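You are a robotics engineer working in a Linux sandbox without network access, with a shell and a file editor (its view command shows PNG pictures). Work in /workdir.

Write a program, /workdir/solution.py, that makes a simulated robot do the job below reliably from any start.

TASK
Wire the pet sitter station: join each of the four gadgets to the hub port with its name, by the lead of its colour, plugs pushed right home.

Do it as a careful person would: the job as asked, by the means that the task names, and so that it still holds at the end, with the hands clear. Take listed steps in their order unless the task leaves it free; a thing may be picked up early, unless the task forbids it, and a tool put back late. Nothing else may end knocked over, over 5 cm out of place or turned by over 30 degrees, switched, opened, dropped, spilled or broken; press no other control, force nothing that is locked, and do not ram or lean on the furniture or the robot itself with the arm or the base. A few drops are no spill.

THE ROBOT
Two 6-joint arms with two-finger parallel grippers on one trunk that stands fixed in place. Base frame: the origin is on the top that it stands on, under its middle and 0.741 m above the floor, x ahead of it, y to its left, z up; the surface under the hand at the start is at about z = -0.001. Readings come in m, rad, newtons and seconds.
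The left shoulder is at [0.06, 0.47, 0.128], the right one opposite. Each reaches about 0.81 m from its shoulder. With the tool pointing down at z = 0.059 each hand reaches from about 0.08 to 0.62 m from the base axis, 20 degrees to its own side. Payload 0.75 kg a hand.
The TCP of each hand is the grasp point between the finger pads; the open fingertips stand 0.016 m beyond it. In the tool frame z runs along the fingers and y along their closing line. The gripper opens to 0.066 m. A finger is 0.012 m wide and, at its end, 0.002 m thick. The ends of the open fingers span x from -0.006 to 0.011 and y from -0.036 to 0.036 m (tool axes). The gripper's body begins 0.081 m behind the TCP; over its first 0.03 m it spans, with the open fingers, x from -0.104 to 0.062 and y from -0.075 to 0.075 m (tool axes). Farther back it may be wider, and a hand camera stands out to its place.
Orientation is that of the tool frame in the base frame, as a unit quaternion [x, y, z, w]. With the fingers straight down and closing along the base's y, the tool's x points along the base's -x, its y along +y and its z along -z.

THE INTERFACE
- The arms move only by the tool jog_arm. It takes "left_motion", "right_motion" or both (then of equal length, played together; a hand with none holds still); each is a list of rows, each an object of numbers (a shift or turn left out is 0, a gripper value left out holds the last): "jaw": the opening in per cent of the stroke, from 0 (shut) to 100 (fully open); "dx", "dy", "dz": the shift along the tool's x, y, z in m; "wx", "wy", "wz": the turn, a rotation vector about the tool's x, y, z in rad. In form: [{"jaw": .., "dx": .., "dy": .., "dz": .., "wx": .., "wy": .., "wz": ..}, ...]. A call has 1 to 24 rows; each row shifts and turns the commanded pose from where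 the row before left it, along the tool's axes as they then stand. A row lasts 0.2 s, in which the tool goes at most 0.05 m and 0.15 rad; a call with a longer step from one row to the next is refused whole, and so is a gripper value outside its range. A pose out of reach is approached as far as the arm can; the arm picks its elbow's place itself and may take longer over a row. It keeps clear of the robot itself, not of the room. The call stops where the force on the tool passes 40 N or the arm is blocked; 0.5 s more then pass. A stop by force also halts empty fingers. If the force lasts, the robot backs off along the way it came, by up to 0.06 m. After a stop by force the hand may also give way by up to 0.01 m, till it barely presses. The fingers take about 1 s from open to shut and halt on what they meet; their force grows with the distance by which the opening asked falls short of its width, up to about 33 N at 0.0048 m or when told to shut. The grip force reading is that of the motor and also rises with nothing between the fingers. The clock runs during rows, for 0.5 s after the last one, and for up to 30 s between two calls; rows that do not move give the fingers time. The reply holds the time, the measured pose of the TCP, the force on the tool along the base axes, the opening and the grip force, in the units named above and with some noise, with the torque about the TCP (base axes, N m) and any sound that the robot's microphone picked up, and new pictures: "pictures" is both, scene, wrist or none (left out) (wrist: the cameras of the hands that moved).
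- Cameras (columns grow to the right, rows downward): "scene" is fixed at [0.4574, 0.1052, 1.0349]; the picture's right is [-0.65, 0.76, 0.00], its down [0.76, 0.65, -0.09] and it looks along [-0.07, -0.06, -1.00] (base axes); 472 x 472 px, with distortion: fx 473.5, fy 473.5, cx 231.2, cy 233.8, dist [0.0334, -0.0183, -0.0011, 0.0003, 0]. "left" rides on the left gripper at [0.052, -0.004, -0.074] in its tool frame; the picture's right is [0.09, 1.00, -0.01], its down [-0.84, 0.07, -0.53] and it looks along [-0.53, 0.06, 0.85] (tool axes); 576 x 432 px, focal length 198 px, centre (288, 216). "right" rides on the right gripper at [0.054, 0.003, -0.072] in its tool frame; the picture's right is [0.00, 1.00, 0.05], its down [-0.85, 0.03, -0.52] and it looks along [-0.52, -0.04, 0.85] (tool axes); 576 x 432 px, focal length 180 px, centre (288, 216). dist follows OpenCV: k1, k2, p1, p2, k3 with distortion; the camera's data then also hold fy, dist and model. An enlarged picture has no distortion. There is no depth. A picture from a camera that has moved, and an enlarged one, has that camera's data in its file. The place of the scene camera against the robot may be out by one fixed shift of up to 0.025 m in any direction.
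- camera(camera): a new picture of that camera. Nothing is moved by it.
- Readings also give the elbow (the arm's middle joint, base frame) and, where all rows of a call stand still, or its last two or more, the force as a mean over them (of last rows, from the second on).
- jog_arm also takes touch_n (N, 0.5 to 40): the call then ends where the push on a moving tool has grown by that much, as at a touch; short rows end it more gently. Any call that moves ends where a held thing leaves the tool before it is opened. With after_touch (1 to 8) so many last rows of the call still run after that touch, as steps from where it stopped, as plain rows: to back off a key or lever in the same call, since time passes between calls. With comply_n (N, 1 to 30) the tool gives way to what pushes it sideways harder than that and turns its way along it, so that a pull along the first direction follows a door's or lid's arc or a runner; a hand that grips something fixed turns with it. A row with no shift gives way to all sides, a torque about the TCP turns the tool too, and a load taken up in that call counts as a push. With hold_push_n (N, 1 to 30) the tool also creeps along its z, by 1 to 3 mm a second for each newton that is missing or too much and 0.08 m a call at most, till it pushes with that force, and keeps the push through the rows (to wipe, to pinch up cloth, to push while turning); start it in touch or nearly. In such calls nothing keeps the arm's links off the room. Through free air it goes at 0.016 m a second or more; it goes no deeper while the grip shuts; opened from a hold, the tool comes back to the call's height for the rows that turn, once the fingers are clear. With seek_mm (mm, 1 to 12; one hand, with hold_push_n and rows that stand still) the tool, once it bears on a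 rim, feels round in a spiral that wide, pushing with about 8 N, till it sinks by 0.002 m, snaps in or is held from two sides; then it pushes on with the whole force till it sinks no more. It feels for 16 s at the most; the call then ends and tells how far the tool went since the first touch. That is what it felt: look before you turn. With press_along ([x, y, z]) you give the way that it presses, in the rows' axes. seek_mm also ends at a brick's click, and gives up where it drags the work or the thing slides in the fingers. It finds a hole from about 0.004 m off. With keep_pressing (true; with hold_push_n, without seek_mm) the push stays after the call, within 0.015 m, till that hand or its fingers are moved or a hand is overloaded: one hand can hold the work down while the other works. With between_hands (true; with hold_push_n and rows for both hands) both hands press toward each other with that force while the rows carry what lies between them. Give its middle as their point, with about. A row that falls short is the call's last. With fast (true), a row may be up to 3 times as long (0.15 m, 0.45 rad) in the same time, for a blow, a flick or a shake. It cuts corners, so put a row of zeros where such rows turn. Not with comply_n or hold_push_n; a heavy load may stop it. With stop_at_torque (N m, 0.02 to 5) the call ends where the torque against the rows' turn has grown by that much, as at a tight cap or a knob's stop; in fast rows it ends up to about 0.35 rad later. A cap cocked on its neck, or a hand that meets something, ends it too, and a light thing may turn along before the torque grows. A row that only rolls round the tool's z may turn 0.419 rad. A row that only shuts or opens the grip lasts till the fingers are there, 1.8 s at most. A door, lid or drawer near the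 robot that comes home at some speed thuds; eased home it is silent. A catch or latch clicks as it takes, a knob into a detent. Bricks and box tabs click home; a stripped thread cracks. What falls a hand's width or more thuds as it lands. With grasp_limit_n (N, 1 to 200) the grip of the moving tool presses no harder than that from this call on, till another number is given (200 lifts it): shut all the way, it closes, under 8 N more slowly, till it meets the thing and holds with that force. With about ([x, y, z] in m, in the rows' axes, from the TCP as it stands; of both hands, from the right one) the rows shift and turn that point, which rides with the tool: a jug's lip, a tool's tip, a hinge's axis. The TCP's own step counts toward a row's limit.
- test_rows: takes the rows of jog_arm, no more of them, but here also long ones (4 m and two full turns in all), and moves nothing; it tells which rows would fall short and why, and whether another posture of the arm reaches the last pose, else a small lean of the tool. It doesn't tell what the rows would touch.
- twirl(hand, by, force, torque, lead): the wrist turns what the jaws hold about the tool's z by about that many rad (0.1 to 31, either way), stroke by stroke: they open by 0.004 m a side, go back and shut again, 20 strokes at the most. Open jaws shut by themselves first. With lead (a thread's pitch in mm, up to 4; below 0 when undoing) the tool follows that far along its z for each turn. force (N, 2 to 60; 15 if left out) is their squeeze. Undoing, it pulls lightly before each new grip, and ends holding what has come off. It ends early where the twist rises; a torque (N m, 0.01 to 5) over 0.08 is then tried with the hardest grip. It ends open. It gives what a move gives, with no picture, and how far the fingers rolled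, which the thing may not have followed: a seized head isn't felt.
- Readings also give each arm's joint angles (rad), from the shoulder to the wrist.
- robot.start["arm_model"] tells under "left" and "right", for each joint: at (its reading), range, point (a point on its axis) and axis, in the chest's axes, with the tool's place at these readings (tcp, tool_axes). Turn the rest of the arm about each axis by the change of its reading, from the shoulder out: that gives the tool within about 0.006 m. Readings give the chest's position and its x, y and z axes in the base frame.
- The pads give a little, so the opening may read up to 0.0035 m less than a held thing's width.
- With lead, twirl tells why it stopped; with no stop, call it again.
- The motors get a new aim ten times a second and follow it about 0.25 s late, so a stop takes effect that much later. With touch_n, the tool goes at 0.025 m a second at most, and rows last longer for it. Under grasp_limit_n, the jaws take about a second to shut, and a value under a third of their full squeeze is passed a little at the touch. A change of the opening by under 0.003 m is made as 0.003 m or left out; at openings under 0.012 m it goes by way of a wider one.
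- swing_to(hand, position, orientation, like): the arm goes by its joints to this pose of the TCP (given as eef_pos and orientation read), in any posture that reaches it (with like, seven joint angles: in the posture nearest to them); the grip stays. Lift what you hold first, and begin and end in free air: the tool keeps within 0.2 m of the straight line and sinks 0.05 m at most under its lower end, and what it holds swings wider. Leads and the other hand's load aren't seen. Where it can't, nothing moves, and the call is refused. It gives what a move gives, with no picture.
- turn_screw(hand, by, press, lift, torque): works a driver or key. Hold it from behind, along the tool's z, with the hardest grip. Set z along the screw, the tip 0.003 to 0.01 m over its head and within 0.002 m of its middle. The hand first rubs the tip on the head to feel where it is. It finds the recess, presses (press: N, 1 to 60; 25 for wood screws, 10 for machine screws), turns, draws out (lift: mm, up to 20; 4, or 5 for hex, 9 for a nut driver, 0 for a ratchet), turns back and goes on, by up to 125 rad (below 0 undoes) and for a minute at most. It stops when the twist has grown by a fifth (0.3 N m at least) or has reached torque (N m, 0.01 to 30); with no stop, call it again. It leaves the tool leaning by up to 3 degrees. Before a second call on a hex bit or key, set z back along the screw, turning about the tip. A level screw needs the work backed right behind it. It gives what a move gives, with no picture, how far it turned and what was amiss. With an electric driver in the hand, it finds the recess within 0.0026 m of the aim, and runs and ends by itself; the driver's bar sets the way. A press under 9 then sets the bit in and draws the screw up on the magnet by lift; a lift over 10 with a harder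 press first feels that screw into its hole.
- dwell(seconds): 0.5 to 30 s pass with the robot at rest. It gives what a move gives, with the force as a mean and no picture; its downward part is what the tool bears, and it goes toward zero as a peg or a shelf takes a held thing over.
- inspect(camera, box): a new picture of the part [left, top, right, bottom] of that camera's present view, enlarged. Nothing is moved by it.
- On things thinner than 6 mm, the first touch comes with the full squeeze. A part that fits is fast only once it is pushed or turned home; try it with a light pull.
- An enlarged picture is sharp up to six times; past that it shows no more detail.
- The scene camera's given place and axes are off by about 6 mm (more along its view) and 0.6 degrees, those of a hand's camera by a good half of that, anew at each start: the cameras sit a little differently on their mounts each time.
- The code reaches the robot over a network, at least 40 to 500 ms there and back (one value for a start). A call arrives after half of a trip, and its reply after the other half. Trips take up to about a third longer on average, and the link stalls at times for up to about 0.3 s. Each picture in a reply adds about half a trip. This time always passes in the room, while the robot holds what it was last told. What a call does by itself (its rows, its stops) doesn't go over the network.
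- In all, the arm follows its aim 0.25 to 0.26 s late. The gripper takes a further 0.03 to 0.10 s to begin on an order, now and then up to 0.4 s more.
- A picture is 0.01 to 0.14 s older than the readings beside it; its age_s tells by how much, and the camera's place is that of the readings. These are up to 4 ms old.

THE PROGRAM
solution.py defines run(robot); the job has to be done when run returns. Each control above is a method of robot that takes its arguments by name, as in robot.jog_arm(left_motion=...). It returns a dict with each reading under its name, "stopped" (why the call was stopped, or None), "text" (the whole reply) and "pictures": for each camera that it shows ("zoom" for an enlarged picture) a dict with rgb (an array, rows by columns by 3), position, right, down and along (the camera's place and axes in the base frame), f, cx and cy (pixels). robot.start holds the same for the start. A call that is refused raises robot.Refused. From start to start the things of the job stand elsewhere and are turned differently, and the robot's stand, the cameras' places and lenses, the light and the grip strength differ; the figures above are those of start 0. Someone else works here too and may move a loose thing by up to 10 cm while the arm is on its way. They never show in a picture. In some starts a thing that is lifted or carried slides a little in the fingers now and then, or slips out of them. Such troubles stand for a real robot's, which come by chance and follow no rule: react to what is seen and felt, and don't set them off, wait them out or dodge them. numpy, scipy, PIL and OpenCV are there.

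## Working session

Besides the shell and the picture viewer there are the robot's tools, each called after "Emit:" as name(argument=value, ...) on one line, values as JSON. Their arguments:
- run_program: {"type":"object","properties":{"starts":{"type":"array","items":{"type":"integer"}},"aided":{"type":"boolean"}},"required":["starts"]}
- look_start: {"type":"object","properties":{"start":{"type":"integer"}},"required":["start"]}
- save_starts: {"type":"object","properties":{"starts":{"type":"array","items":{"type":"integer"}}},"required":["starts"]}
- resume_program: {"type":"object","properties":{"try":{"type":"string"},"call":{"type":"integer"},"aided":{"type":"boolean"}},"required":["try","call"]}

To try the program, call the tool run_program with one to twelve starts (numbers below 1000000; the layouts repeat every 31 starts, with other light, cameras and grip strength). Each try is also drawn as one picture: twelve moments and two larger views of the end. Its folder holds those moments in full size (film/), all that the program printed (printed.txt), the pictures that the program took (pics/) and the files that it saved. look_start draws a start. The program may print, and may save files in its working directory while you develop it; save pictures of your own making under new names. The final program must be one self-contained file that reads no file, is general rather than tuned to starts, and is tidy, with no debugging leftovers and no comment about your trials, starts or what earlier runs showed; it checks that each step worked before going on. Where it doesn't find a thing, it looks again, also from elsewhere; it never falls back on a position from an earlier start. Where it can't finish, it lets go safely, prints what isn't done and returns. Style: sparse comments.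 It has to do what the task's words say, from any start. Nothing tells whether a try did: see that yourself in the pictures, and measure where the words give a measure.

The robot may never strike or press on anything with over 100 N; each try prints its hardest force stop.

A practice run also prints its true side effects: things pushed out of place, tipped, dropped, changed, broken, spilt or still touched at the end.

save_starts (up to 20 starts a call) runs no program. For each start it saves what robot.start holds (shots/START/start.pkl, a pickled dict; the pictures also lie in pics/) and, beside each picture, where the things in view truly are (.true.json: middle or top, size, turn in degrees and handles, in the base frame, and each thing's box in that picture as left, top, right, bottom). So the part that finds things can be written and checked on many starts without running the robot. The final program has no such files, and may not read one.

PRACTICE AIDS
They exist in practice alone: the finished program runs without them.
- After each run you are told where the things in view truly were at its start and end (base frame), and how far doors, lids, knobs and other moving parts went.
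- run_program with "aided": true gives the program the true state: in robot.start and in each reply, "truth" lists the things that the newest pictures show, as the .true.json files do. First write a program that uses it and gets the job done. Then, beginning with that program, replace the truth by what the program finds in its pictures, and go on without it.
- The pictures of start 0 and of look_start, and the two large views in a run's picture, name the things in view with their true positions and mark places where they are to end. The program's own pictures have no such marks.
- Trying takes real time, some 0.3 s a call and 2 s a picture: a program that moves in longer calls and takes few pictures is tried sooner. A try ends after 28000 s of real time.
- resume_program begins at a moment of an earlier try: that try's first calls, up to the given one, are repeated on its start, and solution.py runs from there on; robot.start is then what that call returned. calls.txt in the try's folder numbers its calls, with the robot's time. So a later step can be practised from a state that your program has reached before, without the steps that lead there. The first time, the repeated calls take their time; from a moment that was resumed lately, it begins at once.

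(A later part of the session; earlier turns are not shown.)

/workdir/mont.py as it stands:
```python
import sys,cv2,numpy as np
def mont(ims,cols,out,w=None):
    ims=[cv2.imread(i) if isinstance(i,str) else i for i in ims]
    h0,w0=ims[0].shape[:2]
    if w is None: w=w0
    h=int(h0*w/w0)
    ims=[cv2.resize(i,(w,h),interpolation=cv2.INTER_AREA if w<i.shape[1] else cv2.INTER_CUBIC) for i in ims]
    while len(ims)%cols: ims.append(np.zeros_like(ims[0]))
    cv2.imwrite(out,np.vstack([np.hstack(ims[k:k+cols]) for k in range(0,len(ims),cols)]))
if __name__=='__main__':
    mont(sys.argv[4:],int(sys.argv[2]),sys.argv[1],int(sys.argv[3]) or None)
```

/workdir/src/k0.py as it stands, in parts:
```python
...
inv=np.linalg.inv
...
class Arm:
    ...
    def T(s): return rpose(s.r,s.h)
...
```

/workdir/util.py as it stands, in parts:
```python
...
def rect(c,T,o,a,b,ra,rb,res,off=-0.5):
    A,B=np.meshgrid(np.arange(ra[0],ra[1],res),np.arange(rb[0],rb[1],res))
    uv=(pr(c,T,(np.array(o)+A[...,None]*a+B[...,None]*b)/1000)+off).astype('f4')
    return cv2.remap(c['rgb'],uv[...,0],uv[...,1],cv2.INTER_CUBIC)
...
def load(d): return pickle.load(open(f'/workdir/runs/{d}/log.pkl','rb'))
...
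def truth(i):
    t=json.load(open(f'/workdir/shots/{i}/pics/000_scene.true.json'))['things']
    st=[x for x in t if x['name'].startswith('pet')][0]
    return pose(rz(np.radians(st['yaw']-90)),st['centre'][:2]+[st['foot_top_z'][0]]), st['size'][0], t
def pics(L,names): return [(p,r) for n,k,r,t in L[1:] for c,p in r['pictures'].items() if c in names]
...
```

Emit:
run_program(starts=[16,25], aided=true)

```text
start 16: the program crashed; ended at 62 s after 44 calls; force stops 0; side effects: none; picture: runs/009_start16/film.png
truly, at the start (base frame, m): green lead middle [0.347, -0.325, 0.006]; green plug middle [0.224, -0.318, 0.01], turned 21.0 degrees; green plug middle [0.331, -0.197, 0.01], turned 23.0 degrees; black lead middle [0.431, -0.075, 0.006]; black plug middle [0.307, -0.082, 0.01], turned 67.0 degrees; black plug middle [0.356, 0.01, 0.01], turned 81.0 degrees; blue lead middle [0.455, 0.145, 0.006]; blue plug middle [0.334, 0.08, 0.01], turned 77.0 degrees; blue plug middle [0.38, 0.227, 0.01], turned 117.0 degrees; red lead middle [0.451, 0.36, 0.006]; red plug middle [0.337, 0.26, 0.01], turned 112.0 degrees; red plug middle [0.363, 0.447, 0.01], turned 103.0 degrees; pet sitter station middle [0.191, 0.057, 0.061], turned 84.0 degrees; wiring board middle [0.311, 0.045, -0.002], turned 84.0 degrees
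truly, at the end (base frame, m): green lead middle [0.347, -0.325, 0.006]; green plug middle [0.224, -0.318, 0.01], turned 21.0 degrees; green plug middle [0.331, -0.197, 0.01], turned 23.0 degrees; black lead middle [0.431, -0.075, 0.006]; black plug middle [0.307, -0.082, 0.01], turned 67.0 degrees; black plug middle [0.356, 0.01, 0.01], turned 81.0 degrees; blue lead middle [0.455, 0.145, 0.006]; blue plug middle [0.334, 0.08, 0.01], turned 77.0 degrees; blue plug middle [0.38, 0.227, 0.01], turned 117.0 degrees; red lead middle [0.451, 0.36, 0.006]; red plug middle [0.337, 0.26, 0.01], turned 112.0 degrees; red plug middle [0.363, 0.447, 0.01], turned 103.0 degrees; wiring board middle [0.311, 0.045, -0.002], turned 84.0 degrees; pet sitter station middle [0.191, 0.057, 0.061], turned 84.0 degrees
 station [-1.4 -8.6 -1.  -1.6 -0.2  1.8] [1.5 3.3 2.3 1.  1.3 1.2] 0.91 113
 station [ 0.5  4.9 -0.8  0.   0.3  1.4] [2.  0.7 1.4 0.3 1.2 0.6] 0.86 147
 station [-0.4 -1.6  1.  -0.6 -0.5 -0.4] [3.8 2.8 2.3 1.4 2.  1.7] 0.89 59
 station [-5.1  0.6 -2.4  0.5  0.2  0.2] [2.4 0.6 1.3 0.3 1.7 0.5] 0.89 163
 station [-2.6 -1.6  0.2 -0.6 -0.5 -0.4] [3.5 2.8 1.7 1.3 1.8 1.7] 0.85 73
 station [-1.3  1.4 -2.2  0.5  1.7 -0. ] [0.8 0.3 1.1 0.1 1.3 0.1] 0.83 201
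 station [-0.7 -1.4  0.4 -0.5 -0.1 -0.3] [1.7 2.1 1.5 1.  1.1 1.2] 0.91 135
 station [-1.2  1.9 -2.1  0.4  0.7  0.3] [0.5 0.3 0.7 0.1 0.8 0.1] 0.79 324
 station [-1.3 -1.1  0.6 -0.6 -0.5 -0.3] [0.7 1.5 1.1 0.6 0.8 0.8] 0.88 216
 station [-0.9  1.9 -1.9  0.5  0.9  0.2] [0.7 0.3 1.  0.1 1.1 0.2] 0.86 222
 station [-1.1 -0.5  0.5 -1.  -0.5  0.2] [0.8 1.5 1.2 0.6 0.9 0.8] 0.91 199
 station [-1.4  1.2 -2.7  1.   1.5 -0.5] [0.7 0.3 1.2 0.1 1.3 0.1] 0.88 222
 station [-0.9 -0.5  1.2 -0.8 -1.3  0.2] [1.5 2.3 1.7 1.  1.2 1.3] 0.90 136
Traceback (most recent call last):
  File "solution.py", line 246, in run
    a.go(pose(p=[0,0,0.15])@a.cmd); a.jgo(fk(h,np.array([0.3,-0.3,1.6,0,1.8,-2.2])))
                                    ~~~~~^^^^^^^^^^^^^^^^^^^^^^^^^^^^^^^^^^^^^^^^^^^
  File "solution.py", line 69, in jgo
    a=ik(s.h,s.cmd); b=ik(s.h,T); n=int(np.abs(b-a)@[1.6,1.6,1.3,1,1,1]/0.13)+1
                                               ~^~
TypeError: unsupported operand type(s) for -: 'float' and 'NoneType'

start 25: the program crashed; ended at 73 s after 44 calls; force stops 0; side effects: none; picture: runs/009_start25/film.png
truly, at the start (base frame, m): green lead middle [0.451, -0.278, 0.006]; green plug middle [0.353, -0.372, 0.01], turned 114.0 degrees; green plug middle [0.341, -0.232, 0.01], turned 78.0 degrees; black lead middle [0.442, -0.049, 0.006]; black plug middle [0.364, -0.154, 0.01], turned 135.0 degrees; black plug middle [0.343, -0.055, 0.01], turned 139.0 degrees; blue lead middle [0.458, 0.119, 0.006]; blue plug middle [0.352, 0.017, 0.01], turned 132.0 degrees; blue plug middle [0.372, 0.14, 0.01], turned 122.0 degrees; red lead middle [0.442, 0.286, 0.006]; red plug middle [0.317, 0.224, 0.01], turned 105.0 degrees; red plug middle [0.363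, 0.378, 0.01], turned 64.0 degrees; pet sitter station middle [0.216, 0.023, 0.059], turned 89.0 degrees; wiring board middle [0.336, 0.021, -0.001], turned 89.0 degrees
truly, at the end (base frame, m): green lead middle [0.451, -0.278, 0.006]; green plug middle [0.353, -0.372, 0.01], turned 114.0 degrees; green plug middle [0.341, -0.232, 0.01], turned 78.0 degrees; black lead middle [0.442, -0.049, 0.006]; black plug middle [0.364, -0.154, 0.01], turned 135.0 degrees; black plug middle [0.343, -0.055, 0.01], turned 139.0 degrees; blue lead middle [0.458, 0.119, 0.006]; blue plug middle [0.352, 0.017, 0.01], turned 132.0 degrees; blue plug middle [0.372, 0.14, 0.01], turned 122.0 degrees; red lead middle [0.442, 0.286, 0.006]; red plug middle [0.317, 0.224, 0.01], turned 105.0 degrees; red plug middle [0.363, 0.378, 0.01], turned 64.0 degrees; pet sitter station middle [0.216, 0.023, 0.059], turned 89.0 degrees; wiring board middle [0.336, 0.021, -0.001], turned 89.0 degrees
 station [ 0.2 -4.4 -1.  -0.3 -1.9 -0.1] [1.5 3.2 2.2 0.9 1.2 1.2] 0.99 113
 station [-1.1  1.  -0.5  1.   0.  -0.5] [1.5 0.6 1.2 0.2 0.9 0.4] 0.97 174
 station [-3.3 -4.1  1.5  3.7 -1.3 -0. ] [4.3 1.2 2.4 0.6 2.1 0.7] 0.80 84
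 station [ 3.   2.   7.5 -4.1  0.4  0.1] [2.1 0.5 1.3 0.2 1.8 0.5] 0.99 150
 station [-1.2  1.6  2.1  2.  -0.8  2.9] [3.5 0.9 1.8 0.5 1.8 0.6] 0.84 95
 station [-2.6 -0.8  1.1 -2.1  1.2 -2.6] [0.5 0.2 0.8 0.1 0.9 0.1] 0.90 244
 station [ 0.4 -1.5  2.4 -0.6  0.2 -0.4] [1.4 1.9 1.3 0.8 1.  1.2] 0.99 144
 station [-0.7  1.3 -2.7  0.4 -0.3  0.8] [0.4 0.2 0.7 0.1 0.8 0.1] 0.86 351
 station [ 0.4 -1.7  2.3 -0.4  0.2 -0.7] [0.6 1.2 1.  0.5 0.7 0.7] 0.99 231
 station [-0.3  0.7 -2.6  0.4 -0.1  0.9] [0.4 0.2 0.7 0.1 0.8 0.1] 0.97 319
 station [ 0.5 -0.8  2.  -0.5  0.3 -0.6] [0.7 1.1 1.1 0.5 0.9 0.6] 0.99 213
 station [ 0.1 -0.9 -1.8  0.2  0.4  0.9] [0.2 0.2 0.6 0.  0.6 0. ] 0.97 304
 station [-0.7  0.6  2.1 -0.5 -0.4 -0.7] [1.1 1.6 1.2 0.7 0.9 0.9] 0.99 157
Traceback (most recent call last):
  File "solution.py", line 246, in run
    a.go(pose(p=[0,0,0.15])@a.cmd); a.jgo(fk(h,np.array([0.3,-0.3,1.6,0,1.8,-2.2])))
                                    ~~~~~^^^^^^^^^^^^^^^^^^^^^^^^^^^^^^^^^^^^^^^^^^^
  File "solution.py", line 69, in jgo
    a=ik(s.h,s.cmd); b=ik(s.h,T); n=int(np.abs(b-a)@[1.6,1.6,1.3,1,1,1]/0.13)+1
                                               ~^~
TypeError: unsupported operand type(s) for -: 'float' and 'NoneType'
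```

```bash
cd /workdir && cat > a5.py <<'EOF'
from util import *
exec(open('src/v0.py').read())
ims=[]
for i in (16,25):
    L=load(f'009_start{i}'); S,l,t=truth(i); s=l/0.636
    for c,r in pics(L,['zoom']):
        y=c['port'][1]; T=inv(c['TS']); T[:3,3]/=s
        ims.append(rect(c,T,[0,y,0],[0,1,0],[0,0,-1],(-28,28),(-72,4),0.4)[...,::-1])
mont(ims,12,'v/m.png')
EOF
python3 a5.py
```

```text
(no output)
```

View /workdir/v/m.png

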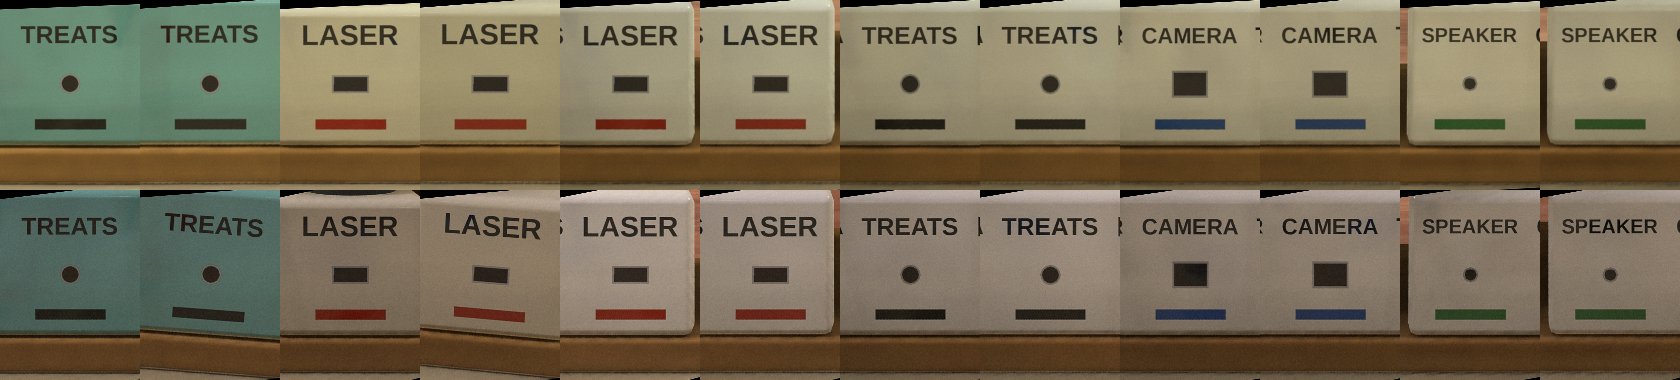

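```bash
cd /workdir && ls && ls src runs && cat src/k0.py
```

```text
a1.py
a2.py
a3.py
a4.py
a5.py
camfit.pkl
mont.py
pics
runs
shots
solution.py
src
start0
util.py
v
runs:
003_start10
004_start10
005_start10
005_start3
006_start0
006_start10
006_start19
006_start25
006_start3
007_start10
008_start10
008_start4
009_start16
009_start25

src:
e1.py
e2.py
e3.py
e3b.py
e4.py
e5.py
k0.py
v0.py
import numpy as np, cv2, pickle
from scipy.spatial.transform import Rotation as Ro
def rot(v): return cv2.Rodrigues(np.asarray(v,float))[0]
def rotvec(R): return Ro.from_matrix(R).as_rotvec()
def rx(a): return rot([a,0,0])
def ry(a): return rot([0,a,0])
def rz(a): return rot([0,0,a])
def pose(R=np.eye(3),p=(0,0,0)):
    T=np.eye(4); T[:3,:3]=R; T[:3,3]=p; return T
inv=np.linalg.inv
L1,L2,L3,BEND=0.3059,0.3,0.1997,0.196
SIDE={'left':-1,'right':1}
def fk(h,q):
    s=SIDE[h]; A=rz(s*q[0]); B=A@ry(q[1]+q[2]); R=B@rz(s*q[3])@ry(q[4])@rz(s*q[5])
    p=np.array([0.06,-s*0.47,0.128])+L1*(A@ry(q[1]+BEND))[:,2]+L2*B[:,2]+L3*R[:,2]
    return pose(R,p)
def ik(h,T):
    s=SIDE[h]; w=T[:3,3]-L3*T[:3,2]-np.array([0.06,-s*0.47,0.128])
    a=np.arctan2(w[1],w[0]); d=np.linalg.norm(w)
    c=(d*d-L1*L1-L2*L2)/(2*L1*L2)
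    if c>1: return None
    b=np.arccos(c); up=np.arctan2(np.hypot(w[0],w[1]),w[2])-np.arctan2(L2*np.sin(b),L1+L2*c)
    M=(rz(a)@ry(up+b)).T@T[:3,:3]
    return np.array([s*a,up-BEND,b+BEND,s*np.arctan2(M[1,2],M[0,2]),np.arccos(M[2,2]),s*np.arctan2(M[2,1],-M[2,0])])
def jac(h,q):
    T=fk(h,q); J=np.zeros((6,6))
    for j in range(6):
        U=fk(h,q+1e-5*np.eye(6)[j]); J[:3,j]=(U[:3,3]-T[:3,3])/1e-5; J[3:,j]=rotvec(U[:3,:3]@T[:3,:3].T)/1e-5
    return J
def rpose(r,h): return pose(Ro.from_quat(r[h+'_orientation']).as_matrix(),r[h+'_eef_pos'])
def rq(r,h): return np.array(r[h+'_joint angles'])[[0,1,3,4,5,6]]
def rw(r,h): return np.r_[r[h+'_wrist_force'],r[h+'_torque']]
def campose(c):
    R=np.column_stack([c['right'],c['down'],c['along']]); u,_,v=np.linalg.svd(R)
    return pose(u@v,c['position'])
def row(A,B):
    D=inv(A)@B
    return dict(zip(('dx','dy','dz','wx','wy','wz'),map(float,np.r_[D[:3,3],rotvec(D[:3,:3])])))
def tool(p,yaw=0,pitch=0,roll=0):
    return pose(rz(yaw)@rx(roll)@ry(-pitch)@rx(np.pi),p)
class Rec:
    def __init__(s,robot): s.r=robot; s.start=robot.start; s.Refused=robot.Refused; s.log=[('start',{},robot.start,None)]; s.tag=None
    def __getattr__(s,n):
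        def f(**k):
            r=getattr(s.r,n)(**k); s.log.append((n,k,r,s.tag)); return r
        return f
    def save(s): pickle.dump(s.log,open('log.pkl','wb'))
class Arm:
    def __init__(s,robot,h):
        s.robot=robot; s.h=h; s.r=robot.start; s.cmd=rpose(s.r,h)
    @property
    def T(s): return rpose(s.r,s.h)
    def play(s,poses,jaw=None,**k):
        rows=[]
        for P in poses:
            rows.append(row(s.cmd,P)); s.cmd=P
        if jaw is not None: rows[0]['jaw']=jaw
        s.robot.tag=(s.h,s.cmd.copy())
        for i in range(0,len(rows),24):
            s.r=s.robot.jog_arm(**{s.h+'_motion':rows[i:i+24]},**k)
        if s.r['stopped']: print('STOP',s.r['stopped'])
        return s.r
    def line(s,T,step=0.03,A=None):
        A=s.cmd if A is None else A; w=rotvec(A[:3,:3].T@T[:3,:3]); d=T[:3,3]-A[:3,3]
        n=int(max(np.linalg.norm(d)/step,np.linalg.norm(w)/0.13))+1
        return [pose(A[:3,:3]@rot(w*t),A[:3,3]+d*t) for t in np.arange(1,n+1)/n]
    def go(s,T,step=0.03,**k): return s.play(s.line(T,step),**k)
    def jgo(s,T,**k):
        a=ik(s.h,s.cmd); b=ik(s.h,T); n=int(np.abs(b-a)@[1.6,1.6,1.3,1,1,1]/0.13)+1
        return s.play([fk(s.h,a+(b-a)*t) for t in np.arange(1,n+1)/n],**k)
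np.set_printoptions(precision=4,suppress=True,linewidth=200)
```

```bash
cd /workdir && cat src/v0.py && cat util.py
```

```text
def ap(T,P): return np.asarray(P)@T[:3,:3].T+T[:3,3]
class View:
    def __init__(s,pic):
        s.rgb=pic['rgb'].astype(np.float32); s.f=pic['f']; s.c=np.array([pic['cx'],pic['cy']])-0.5
        s.T=campose(pic); s.size=np.array(s.rgb.shape[1::-1]); s.free=np.ones(s.rgb.shape[:2],np.float32)
    def px(s,P): return P[...,:2]/np.maximum(P[...,2:],1e-3)*s.f+s.c
def sample(img,uv):
    uv=np.asarray(uv,np.float32); m=uv.reshape(-1,uv.shape[-2],2)
    return cv2.remap(img,m,None,cv2.INTER_LINEAR).reshape(uv.shape[:-1]+img.shape[2:])
def outline(view,T,part,gap):
    uv=view.px(ap(T,part)); k=cv2.convexHull(uv.astype(np.float32),returnPoints=False)[:,0]; k=np.r_[k,k[0]]
    d=np.diff(uv[k],axis=0); L=np.hypot(*d.T)+1e-9; cum=np.r_[0,np.cumsum(L)]
    at=np.linspace(0,cum[-1],int(np.clip(cum[-1]/gap,8,1500)),endpoint=False)
    i=np.searchsorted(cum,at,'right')-1; t=(at-cum[i])/L[i]
    z=np.maximum(ap(T,part[k])[:,2],1e-3); t=(t/z[i+1]/(t/z[i+1]+(1-t)/z[i]))[:,None]
    return part[k[i]]*(1-t)+part[k[i+1]]*t, d[i][:,::-1]*[1,-1]/L[i,None]
def paint(view,T,parts,grow=0):
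    m=np.zeros(view.rgb.shape[:2],np.uint8)
    for p in parts:
        h=cv2.convexHull(np.clip(view.px(ap(T,p)),-2e4,2e4).round().astype(np.int32))
        cv2.fillConvexPoly(m,h,1)
        if grow: cv2.polylines(m,[h],True,1,int(2*grow+1))
    return m
def edges(img,uv,n,reach):
    ts=np.arange(-np.ceil(reach)-2,np.ceil(reach)+2.1,1.0)
    p=sample(img,uv[:,None]+ts[:,None]*n[:,None]); g=p[:,:-2]-p[:,2:]
    if g.ndim==3: g=np.linalg.norm(g,axis=2)
    ts=ts[1:-1]; peak=(g[:,1:-1]>=g[:,:-2])&(g[:,1:-1]>=g[:,2:])
    k=np.argmax(peak*g[:,1:-1]/(1+(ts[1:-1]/reach)**2),1)+1; i=np.arange(len(k))
    a,b,c=g[i,k-1],g[i,k],g[i,k+1]
    return ts[k]+np.clip(0.5*(a-c)/np.minimum(a-2*b+c,-1e-9),-1,1), np.maximum(b,0)*peak[i,k-1]
def darkness(view): return -np.log(cv2.GaussianBlur(view.rgb.mean(2),(0,0),0.7)+25)
def draw(im,view,T,parts,col=(0,255,255),k=1):
    for p in parts:
        h=cv2.convexHull(np.clip(((view.px(ap(T,p))+0.5)*k-0.5)*8,-1e6,1e6).round().astype(np.int32)); cv2.polylines(im,[h],True,col,1,cv2.LINE_AA,3)
    return im
def nudge(T,x,pivot=np.zeros(3)):
    R=rot(x[3:6]); return T@pose(R,x[:3]+pivot-R@pivot)
def solve(residual,x,rounds=4):
    """x is in units of its prior spread"""
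    for _ in range(rounds):
        r,w=residual(x); J=np.column_stack([(residual(x+1e-3*e)[0]-r)/1e-3 for e in np.eye(len(x))])
        w=w/(1+r*r); H=(J.T*w)@J+np.eye(len(x)); x=x-np.linalg.solve(H,J.T@(w*r)+x)
    return x,H
def contour(view,T,parts,gap):
    O=[outline(view,T,p,gap) for p in parts]
    return np.vstack([o[0] for o in O]),np.vstack([o[1] for o in O])
def search(view,img,poses,P,n,reach,shrink=1,level=0.08):
    img=cv2.GaussianBlur(img,(0,0),0.5*shrink)[::shrink,::shrink]; free=view.free[::shrink,::shrink]
    gy,gx=np.gradient(img); mag=np.hypot(gx,gy); r=int(reach/shrink); maps=[]
    for a in np.arange(16)*np.pi/8:
        c=np.maximum(-(gx*np.cos(a)+gy*np.sin(a))/(mag+1e-6),0)**4*np.minimum(mag/level,1)
        c=cv2.blur(cv2.dilate(c.astype(np.float32),np.ones((3,3))),(2,2),anchor=(0,0)) if 0 else 0.5*(c+cv2.dilate(c.astype(np.float32),np.ones((3,3)))).astype(np.float32)
        maps.append(np.pad((c-0.2)*free,2*r))
    k=np.round(np.arctan2(n[:,1],n[:,0])/(np.pi/8)).astype(int)%16; best=(-1e9,)
    for T in poses:
        uv=view.px(ap(T,P)); acc=np.zeros((2*r+1,2*r+1),np.float32)
        for (u,v),j in zip(np.round(uv/shrink).astype(int)+r,k):
            if 0<=u<img.shape[1]+2*r and 0<=v<img.shape[0]+2*r: acc+=maps[j][v:v+2*r+1,u:u+2*r+1]
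        v,u=np.unravel_index(acc.argmax(),acc.shape)
        if acc[v,u]>best[0]: best=(acc[v,u],uv+(np.array([u,v])-r)*shrink)
    return best
def box(x,y,z): return np.array([[a,b,c] for a in x for b in y for c in z],float)/1000
def disc(x,y,z,r,n=24):
    a=np.arange(n)*2*np.pi/n; return np.c_[np.full(n,x),y+r*np.cos(a),z+r*np.sin(a)]/1000
def fingers(w,whole=True):
    tip=np.array([[8.4,.3,15.6],[-1.2,.3,15.6],[8.4,1.8,15.6],[-1.2,1.8,15.6],[-25.4,6.75,-50],[18.65,26.9,-38],[18.65,6.75,-38]])
    root=np.array([[18,6,-38],[18,27,-38],[27,7,-47],[27,29,-47],[31,8,-57],[31,29,-57],[22,8,-66],[22,29,-66],[-25.4,6.75,-50],[-29,7.5,-62],[-20,8,-85],[-20,29,-85]])
    return [(p/1000+[0,w/2,0])*[1,s,1] for s in (1,-1) for p in ((tip,root) if whole else (tip,))]
PZ,BZ=38,22.5
HOLE={'green':(4.3,),'black':(6.4,),'blue':(13.4,9.6),'red':(13.6,6)}
PORTS=[('blue',-270),('green',-168),('green',-69),('blue',-23),('black',23),('red',69),('red',165),('black',270)]
def marks():
    o=[]
    for c,y in PORTS:
        h=np.array(HOLE[c])/2
        o+=[disc(0,y,PZ,h[0]) if len(h)==1 else box([0],[y-h[0],y+h[0]],[PZ-h[1],PZ+h[1]]), box([0],[y-14,y+14],[BZ-2,BZ+2])]
    return o
def station_fit(v,T0,pivot,s=0.968,wide=True,sig=None):
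    d=darkness(v); M=[m*s for m in marks()]; M=[m for m in M if ap(T0,m)[:,2].min()>0.02 and np.abs(v.px(ap(T0,m))-v.size/2).max()<380]
    if sig is None: sig=np.array([.008,.008,.008,.05,.05,.05])
    x=np.zeros(6); rng=np.random.default_rng(0)
    if wide:
        P,n=contour(v,T0,M,4); P2,n2=contour(v,T0,[box([0],[y-40,y+40],[0,14])*s for c,y in PORTS if abs(y/1000-pivot[1])<0.12],16); k=np.abs(n2[:,1])>0.9
        P=np.vstack([P,P2[k]]); n=np.vstack([n,n2[k]])
        H=[nudge(T0,rng.normal(size=6)*sig*[1,0,1,1,.5,1]*0.8,pivot) for _ in range(250)]
        sc,uv=search(v,d,H,P,n,45); w=np.repeat(sample(v.free,uv),2)
        x,_=solve(lambda x:((v.px(ap(nudge(T0,x*sig,pivot),P))-uv).ravel()/20,w*10),x,6)
    for reach in (3,2,1.5):
        T=nudge(T0,x*sig,pivot); P,n=contour(v,T,M,1.5); uv=v.px(ap(T,P)); e,st=edges(d,uv,n,reach*v.f/190); fr=sample(v.free,uv)>0.99
        w=np.clip(st/0.2,0,1)**2*fr; tg=(uv*n).sum(1)+e
        x,H=solve(lambda x:(((v.px(ap(nudge(T0,x*sig,pivot),P))*n).sum(1)-tg)/(0.35*reach),w*0.3),x)
    return nudge(T0,x*sig,pivot),x*sig,np.sqrt(np.diag(inv(H)))*sig,((abs(e)<1)*w).sum()/max(fr.sum(),1),fr.sum()
def finger_fit(v,X,w):
    d=darkness(v); P,n=contour(v,inv(X),fingers(w,False),2); m=P[:,2]>-0.02; P=P[m]; n=n[m]
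    G=np.stack(np.meshgrid(*[np.arange(-10,10.1,1)]*3),-1).reshape(-1,3)/1000
    uv=v.px(ap(inv(X),P[None,::2]-G[:,None])); x=G[np.minimum(sample(d,uv-2*n[::2])-sample(d,uv+2*n[::2]),0.6).mean(1).argmax()]/0.004
    for reach in (4,2,2):
        uv=v.px(ap(inv(X),P-x*0.004)); e,st=edges(d,uv,n,reach); tg=(uv*n).sum(1)+e
        x,_=solve(lambda x:(((v.px(ap(inv(X),P-x*0.004))*n).sum(1)-tg)/0.4,st>0.1),x)
    return pose(p=x*0.004)@X
PLUG={'green':(14,14,(3.5,)),'black':(14,10,(5.5,)),'blue':(17,13,(12,8)),'red':(18,9,(12,4.5))}
def plug_parts(c,s):
    w,l,t=PLUG[c]; r=2.5; a=np.arange(5)*np.pi/8
    ring=[(sy*(w/2-r+r*np.cos(b)),sz*(7-r+r*np.sin(b))) for sy in (1,-1) for sz in (1,-1) for b in a]
    body=np.array([(x,y,z) for x in (0,30) for y,z in ring])/1000
    boot=np.vstack([disc(30,0,0,4.2),disc(42,0,0,2.7)])
    tip=np.vstack([disc(0,0,0,t[0]/2),disc(-l+1,0,0,t[0]/2),disc(-l,0,0,t[0]/2-0.8)]) if len(t)==1 else box([0,-l],[-t[0]/2,t[0]/2],[-t[1]/2,t[1]/2])
    return [body*s,boot*s,tip*s]
def tint(v,c):
    R,G,B=np.log(cv2.GaussianBlur(v.rgb,(0,0),0.8)+20).transpose(2,0,1)
    return {'red':R-G,'blue':B-R,'green':1.5*(G-R),'black':-np.maximum(np.maximum(R,G),B+0.3)}[c]
def silhouette(v,T,parts,gap,use):
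    Ps,ns=[],[]
    for i in use:
        P,n=outline(v,T,parts[i],gap); m=sample(paint(v,T,[p for j,p in enumerate(parts) if j!=i and j<2],1),v.px(ap(T,P)))==0
        if i==1: m&=P[:,0]<parts[1][:,0].max()-0.001
        Ps.append(P[m]); ns.append(n[m])
    return np.vstack(Ps),np.vstack(ns)
def plug_fit(v,T0,c,s,sig,reach=None,nh=60):
    d=tint(v,c); M=plug_parts(c,s); pivot=np.array([0.015,0,0]); x=np.zeros(6); rng=np.random.default_rng(0); ppm=v.f/ap(T0,pivot)[2]/1000
    if reach:
        k=max(1,int(ppm/1.5)); P,n=silhouette(v,T0,M,1.2*ppm,(0,1))
        sc,uv=search(v,d,[nudge(T0,rng.normal(size=6)*sig*[0,0,1,1,1,1],pivot) for _ in range(nh)],P,n,reach*ppm,k); w=np.repeat(sample(v.free,uv),2)
        x,_=solve(lambda x:((v.px(ap(nudge(T0,x*sig,pivot),P))-uv).ravel()/20/ppm,w*100),x,6)
    for r in (2,1,0.6):
        r=max(r*ppm,1.5); T=nudge(T0,x*sig,pivot); P,n=silhouette(v,T,M,0.5*ppm,(0,1)); uv=v.px(ap(T,P)); e,st=edges(d,uv,n,r); fr=sample(v.free,uv)>0.99
        w=np.clip(st/0.15,0,1)**2*fr; tg=(uv*n).sum(1)+e
        x,H=solve(lambda x:(((v.px(ap(nudge(T0,x*sig,pivot),P))*n).sum(1)-tg)/(0.35*r),w*0.3),x)
    return nudge(T0,x*sig,pivot),x*sig,np.sqrt(np.diag(inv(H)))*sig,((abs(e)<0.6*r)*w).sum()/max(fr.sum(),1),fr.sum()
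exec(open('/workdir/src/k0.py').read())
import json,glob
from mont import mont
def ap(T,P): return np.asarray(P)@T[:3,:3].T+T[:3,3]
def pr(c,T,P):
    d=ap(inv(T),P); return d[...,:2]/d[...,2:]*c['f']+[c['cx'],c['cy']]
def rect(c,T,o,a,b,ra,rb,res,off=-0.5):
    A,B=np.meshgrid(np.arange(ra[0],ra[1],res),np.arange(rb[0],rb[1],res))
    uv=(pr(c,T,(np.array(o)+A[...,None]*a+B[...,None]*b)/1000)+off).astype('f4')
    return cv2.remap(c['rgb'],uv[...,0],uv[...,1],cv2.INTER_CUBIC)
def grid(o,ra,rb,res,st):
    o=np.ascontiguousarray(o); g=o.copy()
    for x in np.arange(np.ceil(ra[0]/st)*st,ra[1],st): X=int(round((x-ra[0])/res)); cv2.line(g,(X,0),(X,5000),(0,255,255),1)
    for x in np.arange(np.ceil(rb[0]/st)*st,rb[1],st): X=int(round((x-rb[0])/res)); cv2.line(g,(0,X),(5000,X),(0,255,255),1)
    o=cv2.addWeighted(o,0.7,g,0.3,0)
    for x in np.arange(np.ceil(ra[0]/st)*st,ra[1],st): X=int(round((x-ra[0])/res)); cv2.putText(o,'%d'%x,(X,12),0,0.4,(255,0,255))
    for x in np.arange(np.ceil(rb[0]/st)*st,rb[1],st): X=int(round((x-rb[0])/res)); cv2.putText(o,'%d'%x,(0,X),0,0.4,(255,0,255))
    return o
def save(n,im): cv2.imwrite('/workdir/v/'+n+'.png',im[...,::-1] if im.ndim==3 else im)
def load(d): return pickle.load(open(f'/workdir/runs/{d}/log.pkl','rb'))
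def loadpic(f):
    c={k:np.array(v) if isinstance(v,list) else v for k,v in json.load(open(f[:-4]+'.json')).items()}; c['rgb']=np.ascontiguousarray(cv2.imread(f)[...,::-1]); return c
def truth(i):
    t=json.load(open(f'/workdir/shots/{i}/pics/000_scene.true.json'))['things']
    st=[x for x in t if x['name'].startswith('pet')][0]
    return pose(rz(np.radians(st['yaw']-90)),st['centre'][:2]+[st['foot_top_z'][0]]), st['size'][0], t
def pics(L,names): return [(p,r) for n,k,r,t in L[1:] for c,p in r['pictures'].items() if c in names]
def plot(series,w=300,h=220,title=''):
    im=np.full((h,w,3),255,'u1'); X=np.concatenate([s[0] for s in series]); Y=np.concatenate([s[1] for s in series])
    x0,x1,y0,y1=X.min(),X.max(),Y.min(),Y.max()
    for (x,y),c in zip(series,[(255,0,0),(0,0,255),(0,150,0),(0,0,0),(200,0,200),(0,160,200)]*9):
        p=np.c_[10+(np.array(x)-x0)/(x1-x0+1e-9)*(w-20),h-15-(np.array(y)-y0)/(y1-y0+1e-9)*(h-35)].round().astype('i4')
        cv2.polylines(im,[p],False,c,1,cv2.LINE_AA)
        for q in p: cv2.circle(im,tuple(map(int,q)),2,c,-1)
    cv2.putText(im,'%s x[%.3g,%.3g] y[%.3g,%.3g]'%(title,x0,x1,y0,y1),(2,12),0,0.4,(0,0,0)); return im
```

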